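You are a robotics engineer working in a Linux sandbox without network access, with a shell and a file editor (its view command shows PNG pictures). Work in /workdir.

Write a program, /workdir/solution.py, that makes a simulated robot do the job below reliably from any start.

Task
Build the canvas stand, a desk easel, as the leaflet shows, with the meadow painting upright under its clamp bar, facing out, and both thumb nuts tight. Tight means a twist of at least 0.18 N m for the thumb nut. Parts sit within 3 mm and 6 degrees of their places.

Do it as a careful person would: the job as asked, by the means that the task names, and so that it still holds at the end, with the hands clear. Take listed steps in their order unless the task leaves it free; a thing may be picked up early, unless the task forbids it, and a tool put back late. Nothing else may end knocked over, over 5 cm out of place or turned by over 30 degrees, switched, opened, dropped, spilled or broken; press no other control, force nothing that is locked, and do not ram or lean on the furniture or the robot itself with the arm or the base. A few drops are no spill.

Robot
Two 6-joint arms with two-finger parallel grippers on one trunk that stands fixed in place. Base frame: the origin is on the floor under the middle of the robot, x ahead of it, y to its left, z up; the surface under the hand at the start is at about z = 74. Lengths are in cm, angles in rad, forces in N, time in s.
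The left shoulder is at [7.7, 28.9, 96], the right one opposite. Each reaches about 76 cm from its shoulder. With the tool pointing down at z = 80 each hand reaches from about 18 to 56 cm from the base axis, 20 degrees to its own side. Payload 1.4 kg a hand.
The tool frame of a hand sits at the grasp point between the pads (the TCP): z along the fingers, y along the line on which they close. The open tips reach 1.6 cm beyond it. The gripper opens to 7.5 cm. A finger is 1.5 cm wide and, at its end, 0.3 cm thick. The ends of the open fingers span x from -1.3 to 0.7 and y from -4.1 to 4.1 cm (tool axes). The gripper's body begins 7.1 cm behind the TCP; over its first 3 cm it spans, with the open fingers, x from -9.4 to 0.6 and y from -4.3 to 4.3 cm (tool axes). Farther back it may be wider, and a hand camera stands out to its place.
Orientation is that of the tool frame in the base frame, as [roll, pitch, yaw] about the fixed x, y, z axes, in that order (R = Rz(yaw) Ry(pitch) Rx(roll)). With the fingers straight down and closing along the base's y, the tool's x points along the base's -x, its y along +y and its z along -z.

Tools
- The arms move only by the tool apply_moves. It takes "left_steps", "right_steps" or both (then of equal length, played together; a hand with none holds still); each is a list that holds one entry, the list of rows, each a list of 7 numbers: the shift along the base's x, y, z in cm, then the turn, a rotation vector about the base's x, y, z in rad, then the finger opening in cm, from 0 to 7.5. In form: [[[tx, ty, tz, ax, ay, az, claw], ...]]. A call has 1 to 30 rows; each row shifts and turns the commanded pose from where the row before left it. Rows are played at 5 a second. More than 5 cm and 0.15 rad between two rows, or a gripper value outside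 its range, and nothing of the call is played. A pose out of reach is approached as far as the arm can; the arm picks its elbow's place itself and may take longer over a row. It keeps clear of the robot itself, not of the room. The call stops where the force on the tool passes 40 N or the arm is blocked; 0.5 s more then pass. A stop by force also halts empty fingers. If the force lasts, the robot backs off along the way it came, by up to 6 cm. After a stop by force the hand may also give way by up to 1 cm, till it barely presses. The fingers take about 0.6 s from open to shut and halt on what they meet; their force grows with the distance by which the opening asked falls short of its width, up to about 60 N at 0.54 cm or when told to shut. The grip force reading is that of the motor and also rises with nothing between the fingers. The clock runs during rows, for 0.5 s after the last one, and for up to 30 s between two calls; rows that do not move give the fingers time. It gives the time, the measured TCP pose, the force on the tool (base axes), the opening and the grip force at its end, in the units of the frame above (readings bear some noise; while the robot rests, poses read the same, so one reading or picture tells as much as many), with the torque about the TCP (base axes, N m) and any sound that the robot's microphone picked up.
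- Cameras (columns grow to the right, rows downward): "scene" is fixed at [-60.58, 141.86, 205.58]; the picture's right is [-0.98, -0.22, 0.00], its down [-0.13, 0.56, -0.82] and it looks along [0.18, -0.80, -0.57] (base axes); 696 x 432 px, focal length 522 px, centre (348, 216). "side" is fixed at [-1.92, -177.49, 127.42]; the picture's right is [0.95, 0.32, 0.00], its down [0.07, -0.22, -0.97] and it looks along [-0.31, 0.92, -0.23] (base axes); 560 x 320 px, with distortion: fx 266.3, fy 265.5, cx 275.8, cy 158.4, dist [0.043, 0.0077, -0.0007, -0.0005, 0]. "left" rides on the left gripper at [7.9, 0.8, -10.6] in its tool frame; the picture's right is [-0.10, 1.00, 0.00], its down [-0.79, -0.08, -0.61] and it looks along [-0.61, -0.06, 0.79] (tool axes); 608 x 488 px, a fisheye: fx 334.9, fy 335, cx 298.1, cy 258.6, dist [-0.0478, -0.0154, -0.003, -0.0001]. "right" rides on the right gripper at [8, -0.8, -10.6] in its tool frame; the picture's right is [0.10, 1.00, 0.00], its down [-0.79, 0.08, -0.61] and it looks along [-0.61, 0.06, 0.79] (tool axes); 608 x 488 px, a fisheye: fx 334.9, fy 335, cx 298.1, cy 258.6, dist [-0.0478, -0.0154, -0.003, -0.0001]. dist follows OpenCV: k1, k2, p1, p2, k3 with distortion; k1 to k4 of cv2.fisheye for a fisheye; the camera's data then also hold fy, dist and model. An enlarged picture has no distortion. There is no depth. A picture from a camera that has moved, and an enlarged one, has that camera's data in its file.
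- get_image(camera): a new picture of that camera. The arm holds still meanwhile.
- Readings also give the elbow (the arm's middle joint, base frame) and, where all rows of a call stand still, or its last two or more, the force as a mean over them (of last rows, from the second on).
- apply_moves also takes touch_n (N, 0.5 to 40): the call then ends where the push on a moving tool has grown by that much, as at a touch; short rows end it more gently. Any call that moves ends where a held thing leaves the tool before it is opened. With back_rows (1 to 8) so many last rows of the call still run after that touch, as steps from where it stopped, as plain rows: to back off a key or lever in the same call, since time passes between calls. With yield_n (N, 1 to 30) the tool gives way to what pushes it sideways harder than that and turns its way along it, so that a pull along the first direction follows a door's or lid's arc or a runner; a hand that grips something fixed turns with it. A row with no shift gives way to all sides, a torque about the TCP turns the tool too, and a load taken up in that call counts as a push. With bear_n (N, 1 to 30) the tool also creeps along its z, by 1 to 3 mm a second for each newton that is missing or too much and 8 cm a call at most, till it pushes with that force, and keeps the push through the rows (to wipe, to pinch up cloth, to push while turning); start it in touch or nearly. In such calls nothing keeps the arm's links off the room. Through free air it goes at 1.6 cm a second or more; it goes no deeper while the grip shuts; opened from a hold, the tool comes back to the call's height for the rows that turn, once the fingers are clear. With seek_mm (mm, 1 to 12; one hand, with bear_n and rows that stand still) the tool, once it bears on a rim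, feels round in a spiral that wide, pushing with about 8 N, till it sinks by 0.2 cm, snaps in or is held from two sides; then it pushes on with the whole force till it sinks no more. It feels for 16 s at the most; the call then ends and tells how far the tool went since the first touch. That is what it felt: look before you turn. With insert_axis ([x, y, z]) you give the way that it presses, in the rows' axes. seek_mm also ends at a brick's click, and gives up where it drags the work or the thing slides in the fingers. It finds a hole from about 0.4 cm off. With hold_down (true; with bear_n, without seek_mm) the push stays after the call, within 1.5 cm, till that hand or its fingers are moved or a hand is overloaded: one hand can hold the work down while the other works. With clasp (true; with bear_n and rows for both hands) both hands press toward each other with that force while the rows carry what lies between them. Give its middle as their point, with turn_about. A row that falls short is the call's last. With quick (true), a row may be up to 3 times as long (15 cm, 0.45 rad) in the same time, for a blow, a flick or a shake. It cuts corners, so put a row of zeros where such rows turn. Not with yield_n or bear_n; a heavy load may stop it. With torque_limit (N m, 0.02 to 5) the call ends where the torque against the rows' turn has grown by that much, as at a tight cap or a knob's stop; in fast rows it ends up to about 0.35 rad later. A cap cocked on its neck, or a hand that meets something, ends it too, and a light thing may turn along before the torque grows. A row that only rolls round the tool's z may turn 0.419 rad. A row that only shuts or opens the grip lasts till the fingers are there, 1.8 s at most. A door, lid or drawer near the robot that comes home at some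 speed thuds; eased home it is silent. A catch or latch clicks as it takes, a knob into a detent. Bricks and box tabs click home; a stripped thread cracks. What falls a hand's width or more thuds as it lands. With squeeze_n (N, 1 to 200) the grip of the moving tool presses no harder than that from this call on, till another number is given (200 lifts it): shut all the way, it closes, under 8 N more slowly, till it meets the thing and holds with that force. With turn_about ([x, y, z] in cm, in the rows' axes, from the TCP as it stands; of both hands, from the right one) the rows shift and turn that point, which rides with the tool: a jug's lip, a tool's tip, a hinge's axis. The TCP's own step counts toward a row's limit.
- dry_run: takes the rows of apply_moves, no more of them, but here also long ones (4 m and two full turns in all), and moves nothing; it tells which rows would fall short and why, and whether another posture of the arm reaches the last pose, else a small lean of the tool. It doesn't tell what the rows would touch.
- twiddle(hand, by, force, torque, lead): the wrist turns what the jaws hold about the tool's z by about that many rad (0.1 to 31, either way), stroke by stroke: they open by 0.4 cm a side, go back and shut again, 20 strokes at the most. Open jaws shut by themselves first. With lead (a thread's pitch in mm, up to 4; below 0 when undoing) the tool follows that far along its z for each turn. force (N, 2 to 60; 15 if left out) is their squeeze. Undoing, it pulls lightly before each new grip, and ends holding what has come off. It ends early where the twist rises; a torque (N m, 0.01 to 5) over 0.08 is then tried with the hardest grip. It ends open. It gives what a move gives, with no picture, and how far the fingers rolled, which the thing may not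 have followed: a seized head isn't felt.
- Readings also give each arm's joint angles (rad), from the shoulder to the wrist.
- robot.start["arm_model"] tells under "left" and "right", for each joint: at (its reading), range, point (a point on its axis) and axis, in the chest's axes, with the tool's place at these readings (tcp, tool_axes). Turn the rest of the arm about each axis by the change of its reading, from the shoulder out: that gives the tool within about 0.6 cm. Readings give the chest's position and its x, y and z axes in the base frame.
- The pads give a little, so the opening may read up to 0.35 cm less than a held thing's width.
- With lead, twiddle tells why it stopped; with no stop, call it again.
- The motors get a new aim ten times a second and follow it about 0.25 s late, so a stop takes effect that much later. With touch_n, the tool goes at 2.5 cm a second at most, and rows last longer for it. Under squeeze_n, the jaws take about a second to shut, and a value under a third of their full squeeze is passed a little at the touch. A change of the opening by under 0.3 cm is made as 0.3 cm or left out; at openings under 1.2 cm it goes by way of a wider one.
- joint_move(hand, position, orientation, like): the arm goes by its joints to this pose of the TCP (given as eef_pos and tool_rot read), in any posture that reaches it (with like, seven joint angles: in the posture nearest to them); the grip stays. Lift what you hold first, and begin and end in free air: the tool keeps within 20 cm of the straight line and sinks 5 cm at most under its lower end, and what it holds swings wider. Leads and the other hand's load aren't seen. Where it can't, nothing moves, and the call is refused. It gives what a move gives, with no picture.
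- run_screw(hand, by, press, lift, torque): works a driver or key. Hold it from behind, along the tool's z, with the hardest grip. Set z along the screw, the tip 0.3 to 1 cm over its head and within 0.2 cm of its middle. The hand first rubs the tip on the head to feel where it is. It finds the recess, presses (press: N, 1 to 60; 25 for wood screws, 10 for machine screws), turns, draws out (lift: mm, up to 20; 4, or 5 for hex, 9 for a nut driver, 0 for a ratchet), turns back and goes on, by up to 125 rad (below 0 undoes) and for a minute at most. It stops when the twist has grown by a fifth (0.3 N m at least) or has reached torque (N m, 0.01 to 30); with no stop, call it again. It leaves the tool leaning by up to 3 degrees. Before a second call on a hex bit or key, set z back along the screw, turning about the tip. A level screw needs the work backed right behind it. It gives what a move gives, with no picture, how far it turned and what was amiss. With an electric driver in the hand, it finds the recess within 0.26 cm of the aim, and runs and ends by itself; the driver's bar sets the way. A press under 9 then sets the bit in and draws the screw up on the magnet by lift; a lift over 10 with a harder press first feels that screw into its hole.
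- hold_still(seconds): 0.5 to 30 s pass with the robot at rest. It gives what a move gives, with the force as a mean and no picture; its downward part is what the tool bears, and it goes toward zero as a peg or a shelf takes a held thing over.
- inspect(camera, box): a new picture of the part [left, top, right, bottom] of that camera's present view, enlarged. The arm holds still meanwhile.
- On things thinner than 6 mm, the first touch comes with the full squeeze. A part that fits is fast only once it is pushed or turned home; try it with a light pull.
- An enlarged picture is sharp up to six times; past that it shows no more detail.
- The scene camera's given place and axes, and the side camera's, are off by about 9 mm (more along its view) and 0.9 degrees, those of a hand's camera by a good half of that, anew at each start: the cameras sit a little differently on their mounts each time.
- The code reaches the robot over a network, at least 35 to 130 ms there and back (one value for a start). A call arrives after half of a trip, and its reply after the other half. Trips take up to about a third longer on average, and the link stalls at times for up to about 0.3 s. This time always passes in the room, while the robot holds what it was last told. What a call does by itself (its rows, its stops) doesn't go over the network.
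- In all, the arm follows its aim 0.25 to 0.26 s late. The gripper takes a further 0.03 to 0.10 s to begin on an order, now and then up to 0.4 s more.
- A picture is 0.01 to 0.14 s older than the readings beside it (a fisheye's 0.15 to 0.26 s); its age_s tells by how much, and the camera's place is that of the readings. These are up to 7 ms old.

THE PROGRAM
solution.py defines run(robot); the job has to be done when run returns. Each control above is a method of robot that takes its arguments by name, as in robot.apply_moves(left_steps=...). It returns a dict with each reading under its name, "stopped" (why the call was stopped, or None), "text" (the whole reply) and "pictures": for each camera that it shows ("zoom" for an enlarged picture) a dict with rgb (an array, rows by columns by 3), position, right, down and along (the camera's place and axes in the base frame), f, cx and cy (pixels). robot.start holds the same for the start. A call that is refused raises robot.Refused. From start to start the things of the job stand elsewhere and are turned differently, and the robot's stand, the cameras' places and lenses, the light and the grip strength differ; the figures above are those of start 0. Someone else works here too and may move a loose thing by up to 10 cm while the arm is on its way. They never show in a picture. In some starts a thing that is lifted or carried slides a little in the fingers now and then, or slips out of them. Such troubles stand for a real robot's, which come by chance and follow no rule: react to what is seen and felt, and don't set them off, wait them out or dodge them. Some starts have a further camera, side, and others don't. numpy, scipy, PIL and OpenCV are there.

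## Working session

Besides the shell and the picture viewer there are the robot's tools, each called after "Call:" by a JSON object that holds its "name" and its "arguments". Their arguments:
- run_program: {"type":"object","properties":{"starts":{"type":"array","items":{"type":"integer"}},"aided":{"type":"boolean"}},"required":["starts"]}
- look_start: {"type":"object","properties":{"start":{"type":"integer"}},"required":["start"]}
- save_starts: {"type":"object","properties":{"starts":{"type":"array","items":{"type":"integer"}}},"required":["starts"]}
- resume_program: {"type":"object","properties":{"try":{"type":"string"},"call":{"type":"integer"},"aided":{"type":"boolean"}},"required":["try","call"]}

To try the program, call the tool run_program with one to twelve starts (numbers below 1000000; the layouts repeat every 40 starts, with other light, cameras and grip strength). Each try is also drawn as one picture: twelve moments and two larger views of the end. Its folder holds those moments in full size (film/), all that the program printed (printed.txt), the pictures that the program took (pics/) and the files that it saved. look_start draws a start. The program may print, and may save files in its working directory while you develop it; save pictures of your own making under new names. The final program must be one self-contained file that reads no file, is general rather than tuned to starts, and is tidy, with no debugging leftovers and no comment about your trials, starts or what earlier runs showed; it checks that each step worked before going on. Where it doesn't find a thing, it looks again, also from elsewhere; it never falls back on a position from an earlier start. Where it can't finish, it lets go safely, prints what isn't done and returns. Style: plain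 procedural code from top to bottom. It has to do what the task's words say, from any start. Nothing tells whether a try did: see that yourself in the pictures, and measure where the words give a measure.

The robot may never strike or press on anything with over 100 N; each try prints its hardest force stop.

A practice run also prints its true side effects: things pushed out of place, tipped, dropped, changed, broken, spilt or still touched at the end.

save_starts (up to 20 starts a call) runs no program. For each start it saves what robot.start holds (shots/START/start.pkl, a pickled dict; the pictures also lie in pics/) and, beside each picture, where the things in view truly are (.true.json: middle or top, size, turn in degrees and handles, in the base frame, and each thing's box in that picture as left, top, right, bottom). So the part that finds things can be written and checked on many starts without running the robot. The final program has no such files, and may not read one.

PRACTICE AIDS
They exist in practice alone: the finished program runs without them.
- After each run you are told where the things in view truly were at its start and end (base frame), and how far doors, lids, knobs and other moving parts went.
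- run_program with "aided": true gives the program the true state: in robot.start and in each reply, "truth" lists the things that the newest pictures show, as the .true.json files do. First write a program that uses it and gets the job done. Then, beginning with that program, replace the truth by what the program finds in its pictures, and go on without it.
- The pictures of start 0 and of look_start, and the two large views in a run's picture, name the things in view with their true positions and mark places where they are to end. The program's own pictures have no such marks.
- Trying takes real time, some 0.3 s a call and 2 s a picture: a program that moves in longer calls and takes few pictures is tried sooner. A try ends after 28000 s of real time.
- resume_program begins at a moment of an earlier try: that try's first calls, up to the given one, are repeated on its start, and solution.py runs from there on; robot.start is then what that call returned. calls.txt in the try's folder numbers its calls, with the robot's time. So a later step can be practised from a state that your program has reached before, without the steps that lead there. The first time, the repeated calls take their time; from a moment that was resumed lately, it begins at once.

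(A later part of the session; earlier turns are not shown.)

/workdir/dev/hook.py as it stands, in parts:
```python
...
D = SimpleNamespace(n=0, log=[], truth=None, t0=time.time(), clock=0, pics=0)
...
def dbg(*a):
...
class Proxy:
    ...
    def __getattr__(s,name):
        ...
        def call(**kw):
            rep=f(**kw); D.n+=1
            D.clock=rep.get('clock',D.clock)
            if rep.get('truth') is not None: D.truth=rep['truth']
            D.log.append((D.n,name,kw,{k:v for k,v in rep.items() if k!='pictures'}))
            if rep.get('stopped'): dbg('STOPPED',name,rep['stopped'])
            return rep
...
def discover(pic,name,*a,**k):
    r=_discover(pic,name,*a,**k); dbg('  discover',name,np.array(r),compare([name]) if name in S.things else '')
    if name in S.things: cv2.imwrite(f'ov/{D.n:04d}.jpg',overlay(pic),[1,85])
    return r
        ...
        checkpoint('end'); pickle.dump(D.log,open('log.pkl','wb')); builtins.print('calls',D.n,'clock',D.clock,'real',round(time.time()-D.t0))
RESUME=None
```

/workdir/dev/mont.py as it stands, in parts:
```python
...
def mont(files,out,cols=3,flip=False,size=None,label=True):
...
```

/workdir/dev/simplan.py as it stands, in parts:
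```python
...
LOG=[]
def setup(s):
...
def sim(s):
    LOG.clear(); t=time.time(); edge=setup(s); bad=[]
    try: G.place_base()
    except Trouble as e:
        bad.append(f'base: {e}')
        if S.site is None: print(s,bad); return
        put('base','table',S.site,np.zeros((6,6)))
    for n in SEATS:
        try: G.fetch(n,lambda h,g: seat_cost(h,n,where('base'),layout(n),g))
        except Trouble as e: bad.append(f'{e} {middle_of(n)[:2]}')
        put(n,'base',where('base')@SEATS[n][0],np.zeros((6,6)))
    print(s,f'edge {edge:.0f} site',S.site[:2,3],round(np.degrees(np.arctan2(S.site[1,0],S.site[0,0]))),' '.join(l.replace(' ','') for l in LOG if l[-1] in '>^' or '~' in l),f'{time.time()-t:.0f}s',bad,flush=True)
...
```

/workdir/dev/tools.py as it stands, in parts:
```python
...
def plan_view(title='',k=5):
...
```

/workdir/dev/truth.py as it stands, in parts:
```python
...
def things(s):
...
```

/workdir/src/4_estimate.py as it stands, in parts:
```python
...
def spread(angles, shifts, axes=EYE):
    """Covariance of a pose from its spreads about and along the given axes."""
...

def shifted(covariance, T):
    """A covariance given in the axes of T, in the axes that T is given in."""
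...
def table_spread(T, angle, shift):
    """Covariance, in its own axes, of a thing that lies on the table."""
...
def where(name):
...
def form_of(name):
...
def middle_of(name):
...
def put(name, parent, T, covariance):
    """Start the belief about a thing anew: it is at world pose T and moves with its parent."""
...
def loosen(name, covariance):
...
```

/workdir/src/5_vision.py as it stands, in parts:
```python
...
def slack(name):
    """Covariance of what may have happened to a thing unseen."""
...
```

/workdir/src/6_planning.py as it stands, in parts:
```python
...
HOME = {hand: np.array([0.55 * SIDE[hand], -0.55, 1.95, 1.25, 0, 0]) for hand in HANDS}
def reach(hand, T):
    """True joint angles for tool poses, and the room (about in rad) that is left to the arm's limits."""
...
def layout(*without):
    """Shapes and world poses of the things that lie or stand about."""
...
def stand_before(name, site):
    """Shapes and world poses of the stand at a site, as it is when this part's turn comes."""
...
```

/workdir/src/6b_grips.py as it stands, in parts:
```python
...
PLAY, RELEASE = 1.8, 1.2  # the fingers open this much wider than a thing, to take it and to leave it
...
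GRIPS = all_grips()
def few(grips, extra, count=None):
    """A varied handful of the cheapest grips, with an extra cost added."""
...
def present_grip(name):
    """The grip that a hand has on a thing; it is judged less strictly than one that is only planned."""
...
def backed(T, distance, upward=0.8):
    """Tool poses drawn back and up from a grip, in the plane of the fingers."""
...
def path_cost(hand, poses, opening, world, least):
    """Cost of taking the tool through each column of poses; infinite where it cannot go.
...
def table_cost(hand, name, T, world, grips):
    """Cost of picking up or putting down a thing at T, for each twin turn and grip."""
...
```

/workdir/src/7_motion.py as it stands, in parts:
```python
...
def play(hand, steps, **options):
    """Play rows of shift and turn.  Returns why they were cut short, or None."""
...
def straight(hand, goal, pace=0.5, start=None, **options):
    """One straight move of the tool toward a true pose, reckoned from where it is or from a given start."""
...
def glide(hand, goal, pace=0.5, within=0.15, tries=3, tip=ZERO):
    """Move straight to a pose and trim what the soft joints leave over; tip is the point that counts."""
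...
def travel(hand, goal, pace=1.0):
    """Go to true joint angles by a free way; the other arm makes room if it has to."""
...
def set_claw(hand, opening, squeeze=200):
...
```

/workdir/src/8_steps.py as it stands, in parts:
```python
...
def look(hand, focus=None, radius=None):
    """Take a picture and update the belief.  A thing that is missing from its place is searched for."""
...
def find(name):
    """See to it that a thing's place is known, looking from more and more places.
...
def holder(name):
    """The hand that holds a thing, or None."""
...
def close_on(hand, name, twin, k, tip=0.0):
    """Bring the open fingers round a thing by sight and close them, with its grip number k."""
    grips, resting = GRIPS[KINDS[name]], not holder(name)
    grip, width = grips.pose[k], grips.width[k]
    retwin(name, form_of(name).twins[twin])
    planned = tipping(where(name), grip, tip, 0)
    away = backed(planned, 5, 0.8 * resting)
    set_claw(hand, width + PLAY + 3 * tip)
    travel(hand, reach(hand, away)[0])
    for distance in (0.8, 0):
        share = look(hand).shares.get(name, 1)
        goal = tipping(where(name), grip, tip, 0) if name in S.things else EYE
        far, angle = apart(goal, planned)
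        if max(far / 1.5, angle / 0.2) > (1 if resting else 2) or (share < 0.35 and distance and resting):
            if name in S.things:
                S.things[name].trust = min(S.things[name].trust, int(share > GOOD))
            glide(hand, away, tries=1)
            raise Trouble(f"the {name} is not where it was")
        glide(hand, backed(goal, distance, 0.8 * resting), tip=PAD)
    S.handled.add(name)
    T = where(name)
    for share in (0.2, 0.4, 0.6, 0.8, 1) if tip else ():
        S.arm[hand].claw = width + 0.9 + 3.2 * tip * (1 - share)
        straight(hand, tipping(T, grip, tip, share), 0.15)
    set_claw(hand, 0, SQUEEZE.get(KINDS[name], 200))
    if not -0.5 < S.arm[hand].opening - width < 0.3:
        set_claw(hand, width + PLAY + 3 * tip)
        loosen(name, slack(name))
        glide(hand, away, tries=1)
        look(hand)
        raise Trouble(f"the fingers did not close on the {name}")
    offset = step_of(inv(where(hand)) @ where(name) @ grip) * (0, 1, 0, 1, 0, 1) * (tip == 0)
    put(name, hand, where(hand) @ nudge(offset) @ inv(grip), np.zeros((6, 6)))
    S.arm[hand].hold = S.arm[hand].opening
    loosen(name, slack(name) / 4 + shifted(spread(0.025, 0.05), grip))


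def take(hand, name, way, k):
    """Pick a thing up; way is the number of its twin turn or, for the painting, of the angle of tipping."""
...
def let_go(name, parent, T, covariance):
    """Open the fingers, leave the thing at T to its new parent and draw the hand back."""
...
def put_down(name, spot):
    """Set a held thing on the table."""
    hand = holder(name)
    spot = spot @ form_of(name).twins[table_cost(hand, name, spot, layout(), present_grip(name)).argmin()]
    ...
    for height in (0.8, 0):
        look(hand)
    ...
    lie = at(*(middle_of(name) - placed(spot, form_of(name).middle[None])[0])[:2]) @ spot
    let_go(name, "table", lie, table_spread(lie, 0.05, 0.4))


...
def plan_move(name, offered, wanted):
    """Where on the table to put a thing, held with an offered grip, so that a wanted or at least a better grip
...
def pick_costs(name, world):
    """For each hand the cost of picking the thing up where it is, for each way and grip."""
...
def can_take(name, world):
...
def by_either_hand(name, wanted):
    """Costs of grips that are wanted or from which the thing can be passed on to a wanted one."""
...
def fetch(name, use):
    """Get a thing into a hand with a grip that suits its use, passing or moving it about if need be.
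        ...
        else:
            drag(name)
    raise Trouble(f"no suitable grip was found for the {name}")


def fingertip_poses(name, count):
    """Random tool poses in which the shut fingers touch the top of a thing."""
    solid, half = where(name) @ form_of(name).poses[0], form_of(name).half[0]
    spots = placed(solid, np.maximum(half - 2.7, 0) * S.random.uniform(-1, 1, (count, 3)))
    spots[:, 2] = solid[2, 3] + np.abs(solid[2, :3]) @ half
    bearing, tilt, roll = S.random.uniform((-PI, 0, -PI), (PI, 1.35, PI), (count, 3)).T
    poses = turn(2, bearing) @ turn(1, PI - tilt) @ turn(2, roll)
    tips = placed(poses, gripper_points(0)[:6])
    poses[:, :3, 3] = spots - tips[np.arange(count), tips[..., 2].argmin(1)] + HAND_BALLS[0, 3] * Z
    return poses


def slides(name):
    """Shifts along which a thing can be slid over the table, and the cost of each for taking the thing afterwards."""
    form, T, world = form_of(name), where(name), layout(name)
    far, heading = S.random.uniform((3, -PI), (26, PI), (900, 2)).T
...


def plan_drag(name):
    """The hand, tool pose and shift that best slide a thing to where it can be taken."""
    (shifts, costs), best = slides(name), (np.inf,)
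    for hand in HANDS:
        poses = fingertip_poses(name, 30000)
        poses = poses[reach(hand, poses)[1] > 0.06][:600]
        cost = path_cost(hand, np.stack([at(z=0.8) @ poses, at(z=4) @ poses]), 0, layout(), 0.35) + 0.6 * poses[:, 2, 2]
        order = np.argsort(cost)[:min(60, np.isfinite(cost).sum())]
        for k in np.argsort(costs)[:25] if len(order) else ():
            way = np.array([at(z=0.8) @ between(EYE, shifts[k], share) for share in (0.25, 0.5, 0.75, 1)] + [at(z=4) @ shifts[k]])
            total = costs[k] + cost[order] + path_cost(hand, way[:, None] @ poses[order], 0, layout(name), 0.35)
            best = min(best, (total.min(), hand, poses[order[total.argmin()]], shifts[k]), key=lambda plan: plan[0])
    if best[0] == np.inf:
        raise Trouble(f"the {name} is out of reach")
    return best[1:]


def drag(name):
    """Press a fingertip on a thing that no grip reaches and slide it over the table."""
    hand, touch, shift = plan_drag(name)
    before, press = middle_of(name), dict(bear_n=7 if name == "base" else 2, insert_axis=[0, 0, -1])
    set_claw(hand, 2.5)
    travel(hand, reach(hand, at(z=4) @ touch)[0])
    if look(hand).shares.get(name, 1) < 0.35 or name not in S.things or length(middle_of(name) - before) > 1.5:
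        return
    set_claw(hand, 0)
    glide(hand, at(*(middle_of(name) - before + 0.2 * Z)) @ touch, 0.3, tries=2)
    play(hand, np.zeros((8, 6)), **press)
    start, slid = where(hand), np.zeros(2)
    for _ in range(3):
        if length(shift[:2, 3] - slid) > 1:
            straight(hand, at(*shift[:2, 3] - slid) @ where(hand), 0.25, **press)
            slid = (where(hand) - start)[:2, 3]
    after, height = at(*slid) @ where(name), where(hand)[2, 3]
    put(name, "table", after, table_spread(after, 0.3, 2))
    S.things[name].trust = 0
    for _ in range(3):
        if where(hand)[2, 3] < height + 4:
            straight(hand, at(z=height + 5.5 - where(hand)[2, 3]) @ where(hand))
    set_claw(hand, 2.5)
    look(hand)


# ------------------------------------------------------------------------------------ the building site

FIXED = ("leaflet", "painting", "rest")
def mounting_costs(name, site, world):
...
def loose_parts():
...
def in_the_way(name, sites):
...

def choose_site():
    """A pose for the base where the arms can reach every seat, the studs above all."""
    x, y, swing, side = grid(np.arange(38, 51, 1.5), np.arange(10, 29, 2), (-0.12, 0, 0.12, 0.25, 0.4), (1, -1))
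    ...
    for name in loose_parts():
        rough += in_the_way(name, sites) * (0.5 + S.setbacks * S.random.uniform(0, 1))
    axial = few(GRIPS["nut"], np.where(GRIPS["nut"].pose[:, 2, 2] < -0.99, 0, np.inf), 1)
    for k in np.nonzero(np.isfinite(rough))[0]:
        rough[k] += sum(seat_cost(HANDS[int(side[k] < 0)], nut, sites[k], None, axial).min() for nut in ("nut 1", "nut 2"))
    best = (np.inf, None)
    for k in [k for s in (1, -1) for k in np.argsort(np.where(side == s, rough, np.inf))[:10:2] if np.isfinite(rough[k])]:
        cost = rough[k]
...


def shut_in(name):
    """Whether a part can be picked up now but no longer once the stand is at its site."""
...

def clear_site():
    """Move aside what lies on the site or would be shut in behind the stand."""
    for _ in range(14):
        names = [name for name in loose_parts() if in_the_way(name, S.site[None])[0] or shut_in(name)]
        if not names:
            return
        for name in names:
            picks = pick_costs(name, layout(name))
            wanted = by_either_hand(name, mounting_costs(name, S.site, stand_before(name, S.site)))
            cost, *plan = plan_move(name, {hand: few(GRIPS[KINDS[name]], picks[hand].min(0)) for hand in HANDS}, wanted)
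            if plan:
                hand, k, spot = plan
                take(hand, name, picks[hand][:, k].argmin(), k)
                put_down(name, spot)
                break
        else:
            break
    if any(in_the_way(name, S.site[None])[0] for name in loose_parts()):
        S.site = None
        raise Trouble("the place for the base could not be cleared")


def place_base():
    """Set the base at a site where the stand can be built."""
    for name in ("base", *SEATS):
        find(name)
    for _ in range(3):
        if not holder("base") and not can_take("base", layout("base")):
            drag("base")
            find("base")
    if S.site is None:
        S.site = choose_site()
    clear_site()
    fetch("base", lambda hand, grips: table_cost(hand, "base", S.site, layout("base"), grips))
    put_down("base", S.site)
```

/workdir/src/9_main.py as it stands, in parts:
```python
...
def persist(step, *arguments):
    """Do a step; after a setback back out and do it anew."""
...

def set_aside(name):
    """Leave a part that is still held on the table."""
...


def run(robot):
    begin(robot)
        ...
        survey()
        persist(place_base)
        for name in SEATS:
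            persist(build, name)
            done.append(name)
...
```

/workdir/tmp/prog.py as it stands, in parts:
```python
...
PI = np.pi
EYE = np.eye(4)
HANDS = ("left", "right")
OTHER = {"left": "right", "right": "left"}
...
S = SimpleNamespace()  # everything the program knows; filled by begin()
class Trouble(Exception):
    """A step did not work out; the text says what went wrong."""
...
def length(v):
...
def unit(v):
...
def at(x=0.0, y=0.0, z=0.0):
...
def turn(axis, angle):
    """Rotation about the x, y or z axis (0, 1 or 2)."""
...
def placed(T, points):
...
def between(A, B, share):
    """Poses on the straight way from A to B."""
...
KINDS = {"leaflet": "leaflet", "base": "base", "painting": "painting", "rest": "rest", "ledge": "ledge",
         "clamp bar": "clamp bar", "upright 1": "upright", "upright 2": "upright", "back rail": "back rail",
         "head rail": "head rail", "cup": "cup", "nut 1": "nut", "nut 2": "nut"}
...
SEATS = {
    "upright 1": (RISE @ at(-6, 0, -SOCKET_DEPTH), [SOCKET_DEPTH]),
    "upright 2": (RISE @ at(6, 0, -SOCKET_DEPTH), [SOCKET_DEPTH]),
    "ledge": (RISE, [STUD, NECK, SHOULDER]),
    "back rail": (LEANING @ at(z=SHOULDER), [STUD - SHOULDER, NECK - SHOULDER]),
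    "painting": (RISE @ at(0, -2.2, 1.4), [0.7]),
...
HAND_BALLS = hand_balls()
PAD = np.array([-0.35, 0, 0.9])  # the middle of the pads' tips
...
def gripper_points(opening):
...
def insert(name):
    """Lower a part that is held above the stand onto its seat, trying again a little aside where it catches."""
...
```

```bash
cd /workdir && python3 - <<'E'
def sub(f,a,b,n=1):
    s=open(f).read(); assert s.count(a)>=1,(f,a); assert n!=1 or s.count(a)==1,(f,a,s.count(a)); open(f,'w').write(s.replace(a,b))
f='src/8_steps.py'
sub(f,'''    set_claw(hand, width + PLAY + 3 * tip)
    travel(hand, reach(hand, away)[0])
    for distance in (0.8, 0):''','''    S.shunned[hand].append(reach(hand, planned)[0])  # taken back below, if all goes well
    set_claw(hand, width + PLAY + 3 * tip)
    travel(hand, reach(hand, away)[0])
    for distance in (0.8, 0):''')
sub(f,'''        glide(hand, backed(goal, distance, 0.8 * resting), tip=PAD)
    S.handled.add(name)
''','''        if glide(hand, backed(goal, distance, 0.8 * resting), tip=PAD) > 0.9:
            glide(hand, away, tries=1)
            raise Trouble(f"the {hand} hand does not get to the {name}")
    S.handled.add(name)
''')
sub(f,'''    loosen(name, slack(name) / 4 + shifted(spread(0.025, 0.05), grip))
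''','''    S.shunned[hand].pop()
    loosen(name, slack(name) / 4 + shifted(spread(0.025, 0.05), grip))
''')
sub(f,'''    let_go(name, "table", lie, table_spread(lie, 0.05, 0.4))
''','''    if len(form_of(name).twins) > 2 and lie[2, 2] < 0.5:
        S.tumbled.add(name)
    let_go(name, "table", lie, table_spread(lie, 0.05, 0.4))
''')
s=open(f).read()
i,j=s.index('def fingertip_poses('),s.index('def slides(')
s=s[:i]+'''def fingertip_poses(name, count):
    """Random tool poses in which the shut fingers touch the top of a thing.  On a round one they touch
    the far half, or it would tip over."""
    solid, half = where(name) @ form_of(name).poses[0], form_of(name).half[0]
    spots = placed(solid, np.maximum(half - 2.7, 0) * S.random.uniform(-1, 1, (count, 3)))
    spots[:, 0] += 0.45 * (len(form_of(name).twins) > 2)
    spots[:, 2] = solid[2, 3] + np.abs(solid[2, :3]) @ half
    bearing, tilt, roll = S.random.uniform((-PI, 0, -PI), (PI, 1.35, PI), (count, 3)).T
    poses = turn(2, bearing) @ turn(1, PI - tilt) @ turn(2, roll)
    tips = placed(poses, gripper_points(0)[:6])
    poses[:, :3, 3] = spots - tips[np.arange(count), tips[..., 2].argmin(1)] + HAND_BALLS[0, 3] * Z
    return poses


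'''+s[j:]
i,j=s.index('def plan_drag('),s.index('# ------------------------------------------------------------------------------------ the building site')
s=s[:i]+'''def plan_drag(name):
    """How best to slide a thing to where it can be taken: the cost, the hand, its pose and the shift."""
    (shifts, costs), best = slides(name), (np.inf,)
    for hand in HANDS:
        poses = fingertip_poses(name, 30000)
        poses = poses[reach(hand, poses)[1] > 0.06][:600]
        cost = path_cost(hand, np.stack([at(z=0.8) @ poses, at(z=4) @ poses]), 0, layout(), 0.35) + 0.6 * poses[:, 2, 2]
        order = np.argsort(cost)[:min(60, np.isfinite(cost).sum())]
        for k in np.argsort(costs)[:25] if len(order) else ():
            way = np.array([at(z=0.3) @ between(EYE, shifts[k], share) for share in (0.25, 0.5, 0.75, 1)] + [at(z=4) @ shifts[k]])
            total = costs[k] + cost[order] + path_cost(hand, way[:, None] @ poses[order], 0, layout(name), 0.35)
            best = min(best, (total.min(), hand, poses[order[total.argmin()]], shifts[k]), key=lambda plan: plan[0])
    return best


def drag(name, hand, touch, shift):
    """Press a fingertip on a thing that no grip reaches and slide it over the table, for as long as the tip stays on it."""
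    before, press = middle_of(name), dict(bear_n=(7 if name == "base" else 3) + min(S.setbacks, 3), insert_axis=[0, 0, -1])
    travel(OTHER[hand], HOME[OTHER[hand]])
    set_claw(hand, 2.5)
    travel(hand, reach(hand, at(z=4) @ touch)[0])
    if look(hand).shares.get(name, 1) < 0.35 or name not in S.things or length(middle_of(name) - before) > 1.5:
        return
    set_claw(hand, 0)
    glide(hand, at(*(middle_of(name) - before + 0.2 * Z)) @ touch, 0.3, tries=2)
    stopped, slid = play(hand, np.zeros((20, 6)), **press), np.zeros(2)
    start = where(hand)
    for _ in range(9):
        left = shift[:2, 3] - slid
        if not stopped and length(left) > 1 and where(hand)[2, 3] > start[2, 3] - 0.8:
            stopped = straight(hand, at(*unit(left) * min(length(left), 4.5)) @ where(hand), 0.15, **press)
            slid = (where(hand) - start)[:2, 3]
            dbg('   slid',slid,round(where(hand)[2, 3]-start[2, 3],2),S.reply[hand+'_ft_force'])
    after = at(*slid) @ where(name)
    put(name, "table", after, table_spread(after, 0.3, 2))
    S.things[name].trust = 0
    S.handled.add(name)
    S.tumbled.add(name)
    for _ in range(4):
        if where(hand)[2, 3] < start[2, 3] + 4:
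            straight(hand, at(z=start[2, 3] + 5.5 - where(hand)[2, 3]) @ where(hand))
    set_claw(hand, 2.5)
    look(hand)


def bring_in(name, worth=np.inf):
    """Slide a thing that cannot be taken toward a better place, if a plan costs less than this.  Tells whether it did."""
    cost, *plan = plan_drag(name)
    if cost < worth:
        drag(name, *plan)
    return cost < worth


def set_aside(name):
    """Leave a part that is held on the table."""
    hand = holder(name)
    if hand:
        cost, *plan = plan_move(name, {hand: present_grip(name)}, {hand: 0 for hand in HANDS})
        if not plan:
            raise Trouble(f"no place was found for the {name}")
        put_down(name, plan[2])


'''+s[j:]
s=s.replace('''        else:
            drag(name)
    raise Trouble(f"no suitable grip''','''        elif not bring_in(name):
            raise Trouble(f"the {name} is out of reach")
    raise Trouble(f"no suitable grip''')
i=s.index('def clear_site(')
s=s[:i]+'''def clear_site():
    """Move aside what lies on the site or would be shut in behind the stand."""
    for _ in range(14):
        for name in SEATS:
            find(name)
        names = [name for name in loose_parts() if in_the_way(name, S.site[None])[0] or shut_in(name)]
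        if not names:
            return
        for name in names:
            picks = pick_costs(name, layout(name))
            wanted = by_either_hand(name, mounting_costs(name, S.site, stand_before(name, S.site)))
            cost, *plan = plan_move(name, {hand: few(GRIPS[KINDS[name]], picks[hand].min(0)) for hand in HANDS}, wanted)
            if plan:
                hand, k, spot = plan
                take(hand, name, picks[hand][:, k].argmin(), k)
                put_down(name, spot)
                break
        else:
            break
    if any(in_the_way(name, S.site[None])[0] for name in loose_parts()):
        S.site = None
        raise Trouble("the place for the base could not be cleared")


def remote(name):
    """Whether a thing could not be taken even if all other parts were out of the way."""
    return not can_take(name, layout(*(part for part in KINDS if part not in FIXED)))


def place_base():
    """Bring in what lies out of reach, and set the base at a site where the stand can be built."""
    for name in SEATS:
        set_aside(name)
    if holder("base") and (S.site is None or any(in_the_way(name, S.site[None])[0] for name in loose_parts())):
        set_aside("base")
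    if not holder("base"):
        for name in ("base", *SEATS):
            find(name)
        for name in ("base", *loose_parts()):
            for _ in range(4):
                if (not can_take(name, layout(name)) if name == "base" else remote(name)) and bring_in(name):
                    find(name)
        if S.site is None:
            S.site = choose_site()
        clear_site()
    fetch("base", lambda hand, grips: table_cost(hand, "base", S.site, layout("base"), grips))
    put_down("base", S.site)


'''
open(f,'w').write(s)
f='src/9_main.py'
s=open(f).read()
i,j=s.index('def set_aside('),s.index('def run(')
open(f,'w').write(s[:i]+s[j:])
E
python3 - <<'E'
s=open('/workdir/dev/simplan.py').read()
i,j=s.index('def drag(name):'),s.index('G.take,')
s=s[:i]+'''def drag(name,*plan):
    put(name,'table',plan[2]@where(name),np.zeros((6,6))); LOG.append(f'{plan[0][0].upper()}:{name}:drag{plan[2][:2,3].round()}t{np.degrees(np.arccos(-plan[1][2,2])):.0f}>')
'''+s[j:]
s=s.replace("try: G.place_base()","G.back_out=lambda:None; G.print=lambda t:LOG.append(t+'>')\n    try: G.persist(G.place_base)")
open('/workdir/dev/simplan.py','w').write(s)
s=open('/workdir/dev/hook.py').read()
s=s.replace("            rep=f(**kw); D.n+=1","            if time.time()-D.t0>LIMIT: raise SystemError('dev time limit')\n            rep=f(**kw); D.n+=1")
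s=s.replace("RESUME=None","RESUME=None\nLIMIT=4500")
s=s.replace("dbg('  discover',name,np.array(r),","dbg('  discover',name,r,np.round(where(name)[2,:3]) if r else '',")
open('/workdir/dev/hook.py','w').write(s)
E
bash dev/build.sh && time bash dev/simall.sh 1 6 8 14 15 16 17 21 24 25 35 0
```

```text
0 edge 19 site [ 41. -14.] 113 R:base> R:base> L:up1^ R:up2^ L:ledge^^ R:pt~1 R:nut1> 20s []
1 edge 17 site [ 42.5 -10. ] 113 L:ledge:drag[3.14.]t17> R:nut2> L:base> R:base> L:up1^ L:up2^ R:ledge^ R:back^ L:nut1> 26s []
6 edge 31 site [ 42.5 -24. ] 97 R:clamp:drag[-8.13.]t52> R:clamp:drag[-2.-3.]t46> R:clamp:drag[-1.3.]t43> R:clamp:drag[-1.-4.]t47> R:head> R:nut1> L:base> R:base> L:up1^ L:up2^ L:ledge^^ R:pt~1 R:clamp:drag[-12.6.]t44> L:nut2> 31s []
8 edge 28 site [41. 22.] 76 L:ledge:drag[1.-19.]t34> L:ledge:drag[3.-2.]t39> L:ledge:drag[2.-5.]t44> L:ledge:drag[1.-5.]t51> L:up1> R:up2> L:base> L:base> L:up1^ R:up2^ L:ledge:drag[-17.2.]t43> L:back^ R:pt^ 28s []
14 edge 28 site [ 41. -12.] 104 L:nut2:drag[-4.7.]t59> R:back> L:base> R:base> L:up1^ R:up2^ R:pt~4 L:nut2> 30s []
15 edge 38 site [ 48.5 -28. ] 90 L:base:drag[-8.1.]t39> R:back> R:head> R:clamp> R:base> L:up1^ L:up2^ L:ledge^^ R:back^ R:pt~3 L:cup> 27s []
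16 edge 35 site [ 44. -16.] 90 R:head:drag[-6.24.]t45> R:head:drag[-4.2.]t50> R:head:drag[1.-3.]t41> R:head:drag[-3.3.]t43> R:back> R:base> L:up2^ L:ledge^ R:pt~1 R:head^ L:nut2> 26s []
17 edge 38 site [48.5 28. ] 90 L:ledge> L:cup> R:base> L:base> L:up1^ R:up2^ L:ledge^ R:back^ R:pt~4^^^ R:clamp^ R:head^ L:nut2> 25s []
21 edge 29 site [42.5 12. ] 67 L:back:drag[-5.-3.]t42> L:back:drag[3.3.]t47> L:back:drag[-3.-2.]t40> L:back:drag[3.-0.]t46> L:nut1> L:base> L:up1^ L:up2> L:ledge> L:ledge^ L:back:drag[-10.2.]t39> R:pt^ 39s []
24 edge 21 site [ 44. -10.] 113 R:head:drag[-3.0.]t44> R:nut2> L:base> R:base> L:up1^ R:up2^ R:back^ R:pt~1 23s []
25 edge 23 site [ 41. -14.] 104 L:nut2:drag[-5.5.]t57> R:clamp> L:base> R:base> L:up1^ L:up2^ L:ledge^^ R:pt~2 L:nut2> 34s []
35 edge 27 site [ 39.5 -20. ] 83 R:nut2:drag[-4.1.]t52> R:head> R:nut2> L:base> R:base> L:up1^ L:up2^ L:ledge^ R:pt^^ 35s []
real	2m58.870s
user	5m25.986s
sys	0m15.775s
```

```bash
cd /workdir && cat > tmp/v2.py <<'E'
import sys; sys.path.insert(0,'/workdir/dev')
from simplan import *
ims=[]
for s in sys.argv[1:]:
    setup(int(s)); ims.append(plan_view(s,4))
mont(ims,'/workdir/tmp/b.png',3)
E
python3 tmp/v2.py 6 8 16 21 24 1
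```

```text
(no output)
```

View /workdir/tmp/b.png

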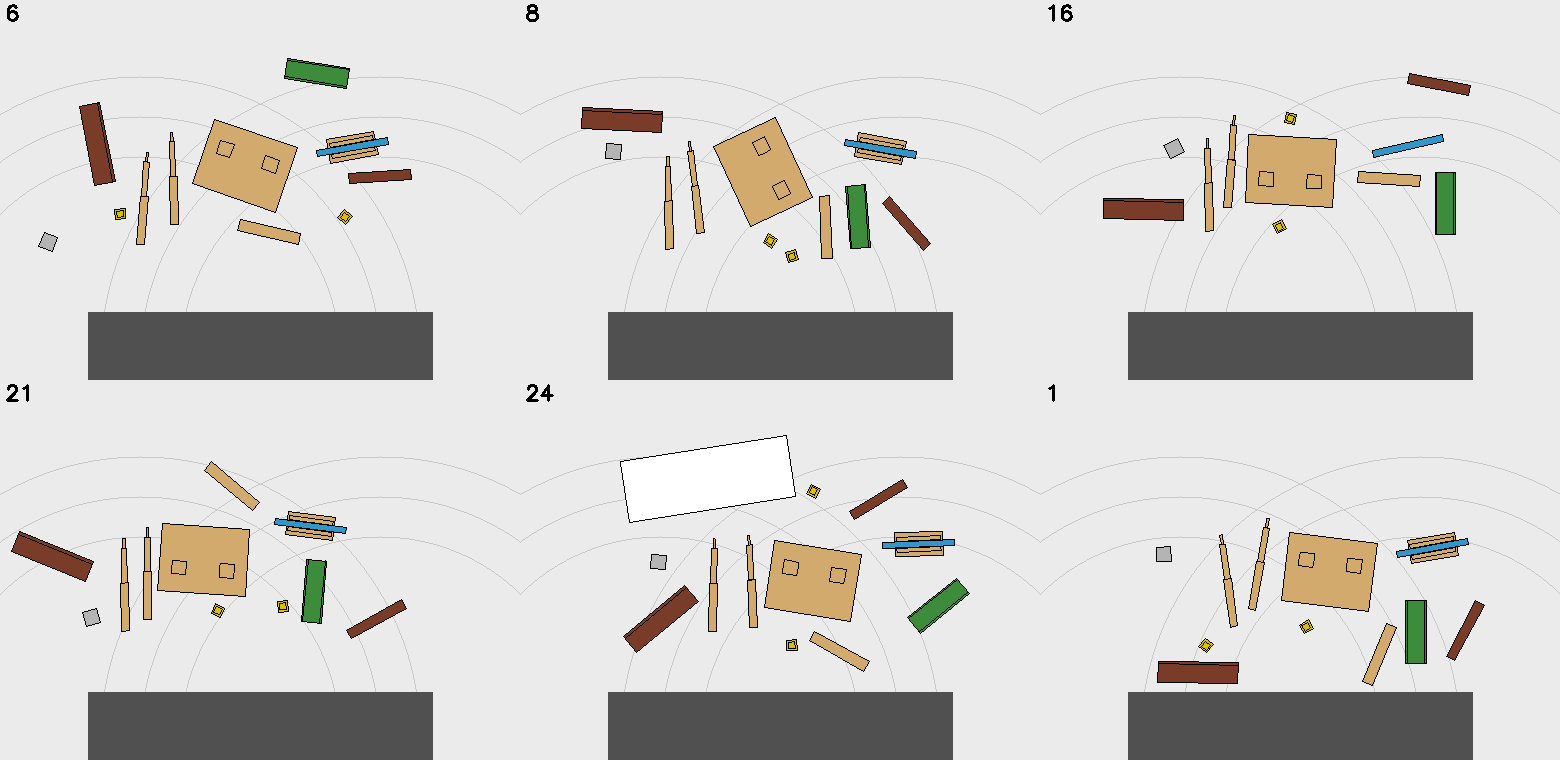

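```bash
cd /workdir && python3 - <<'E'
def sub(f,a,b,n=1):
    s=open(f).read(); assert s.count(a)>=1,(f,a); assert n!=1 or s.count(a)==1,(f,a,s.count(a)); open(f,'w').write(s.replace(a,b))
f='src/8_steps.py'
s=open(f).read()
i=s.index('def remote(')
s=s[:i]+'''def gather():
    """While nothing tall is in the way, bring in the remote parts for which one slide will do."""
    for name in loose_parts():
        for _ in range(3):
            if not (remote(name) and bring_in(name, 4)):
                break
            find(name)


def place_base():
    """Set the base at a site where the stand can be built."""
    for name in SEATS:
        set_aside(name)
    if holder("base") and any(in_the_way(name, S.site[None])[0] for name in loose_parts()):
        set_aside("base")
    if not holder("base"):
        for name in ("base", *SEATS):
            find(name)
        for _ in range(3):
            if not can_take("base", layout("base")) and bring_in("base"):
                find("base")
        gather()
        if S.site is None:
            S.site = choose_site()
        clear_site()
    fetch("base", lambda hand, grips: table_cost(hand, "base", S.site, layout("base"), grips))
    put_down("base", S.site)


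'''
s=s.replace('''def choose_site():
''','''def remote(name):
    """Whether a thing could not be taken even if all other parts were out of the way."""
    return not can_take(name, layout(*(part for part in KINDS if part not in FIXED)))


def choose_site():
''')
s=s.replace('''        rough += in_the_way(name, sites) * (0.5 + S.setbacks * S.random.uniform(0, 1))
''','''        rough += in_the_way(name, sites) * (0.5 + S.setbacks * S.random.uniform(0, 1))
        if remote(name):
            shoulder = min((S.arm[hand].root[:3, 3] for hand in HANDS), key=lambda place: length(place - middle_of(name)))
            aside = np.cross(unit((middle_of(name) - shoulder) * (1, 1, 0)), sites[:, :3, 3] - shoulder)[:, 2]
            rough += 0.5 * np.maximum(17 - np.abs(aside), 0)
''')
open(f,'w').write(s)
sub('src/9_main.py','''        persist(place_base)
''','''        persist(place_base)
        persist(gather)
''')
sub('dev/simplan.py','''    for n in SEATS:
        try: G.fetch''','''    G.gather()
    for n in SEATS:
        try: G.fetch''')
E
bash dev/build.sh && time bash dev/simall.sh 6 8 16 21 24 1
```

```text
1 edge 17 site [ 42.5 -10. ] 113 L:ledge:drag[3.13.]t19> R:nut2> L:base> R:base> L:up1^ L:up2^ R:ledge^ R:back^ L:nut1> 23s []
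6 edge 31 site [44. 18.] 76 L:up1> L:up2> L:base> L:base> L:ledge> L:ledge^ L:pt^^ R:clamp:drag[-21.10.]t53> L:nut1> 34s []
8 edge 28 site [42.5 16. ] 67 L:up1> L:up2> R:base> L:base> L:up1^ L:ledge:drag[-7.-25.]t29> L:ledge:drag[-2.-16.]t32> L:ledge^ L:back^ R:pt^ 29s []
16 edge 35 site [ 42.5 -14. ] 90 R:back> R:base> L:up2^ L:ledge^ R:pt~1 R:head:drag[-18.6.]t47> L:nut2> 23s []
21 edge 29 site [ 41. -20.] 104 R:clamp> R:head> L:base> L:back:drag[-10.4.]t47> L:up1^ L:up2^ L:ledge^^ R:pt~1 31s []
24 edge 21 site [ 44. -10.] 113 R:head:drag[-3.-1.]t44> R:nut2> L:base> R:base> L:up1^ R:up2^ R:back^ R:pt~1 23s []
real	1m40.882s
user	2m37.125s
sys	0m5.281s
```

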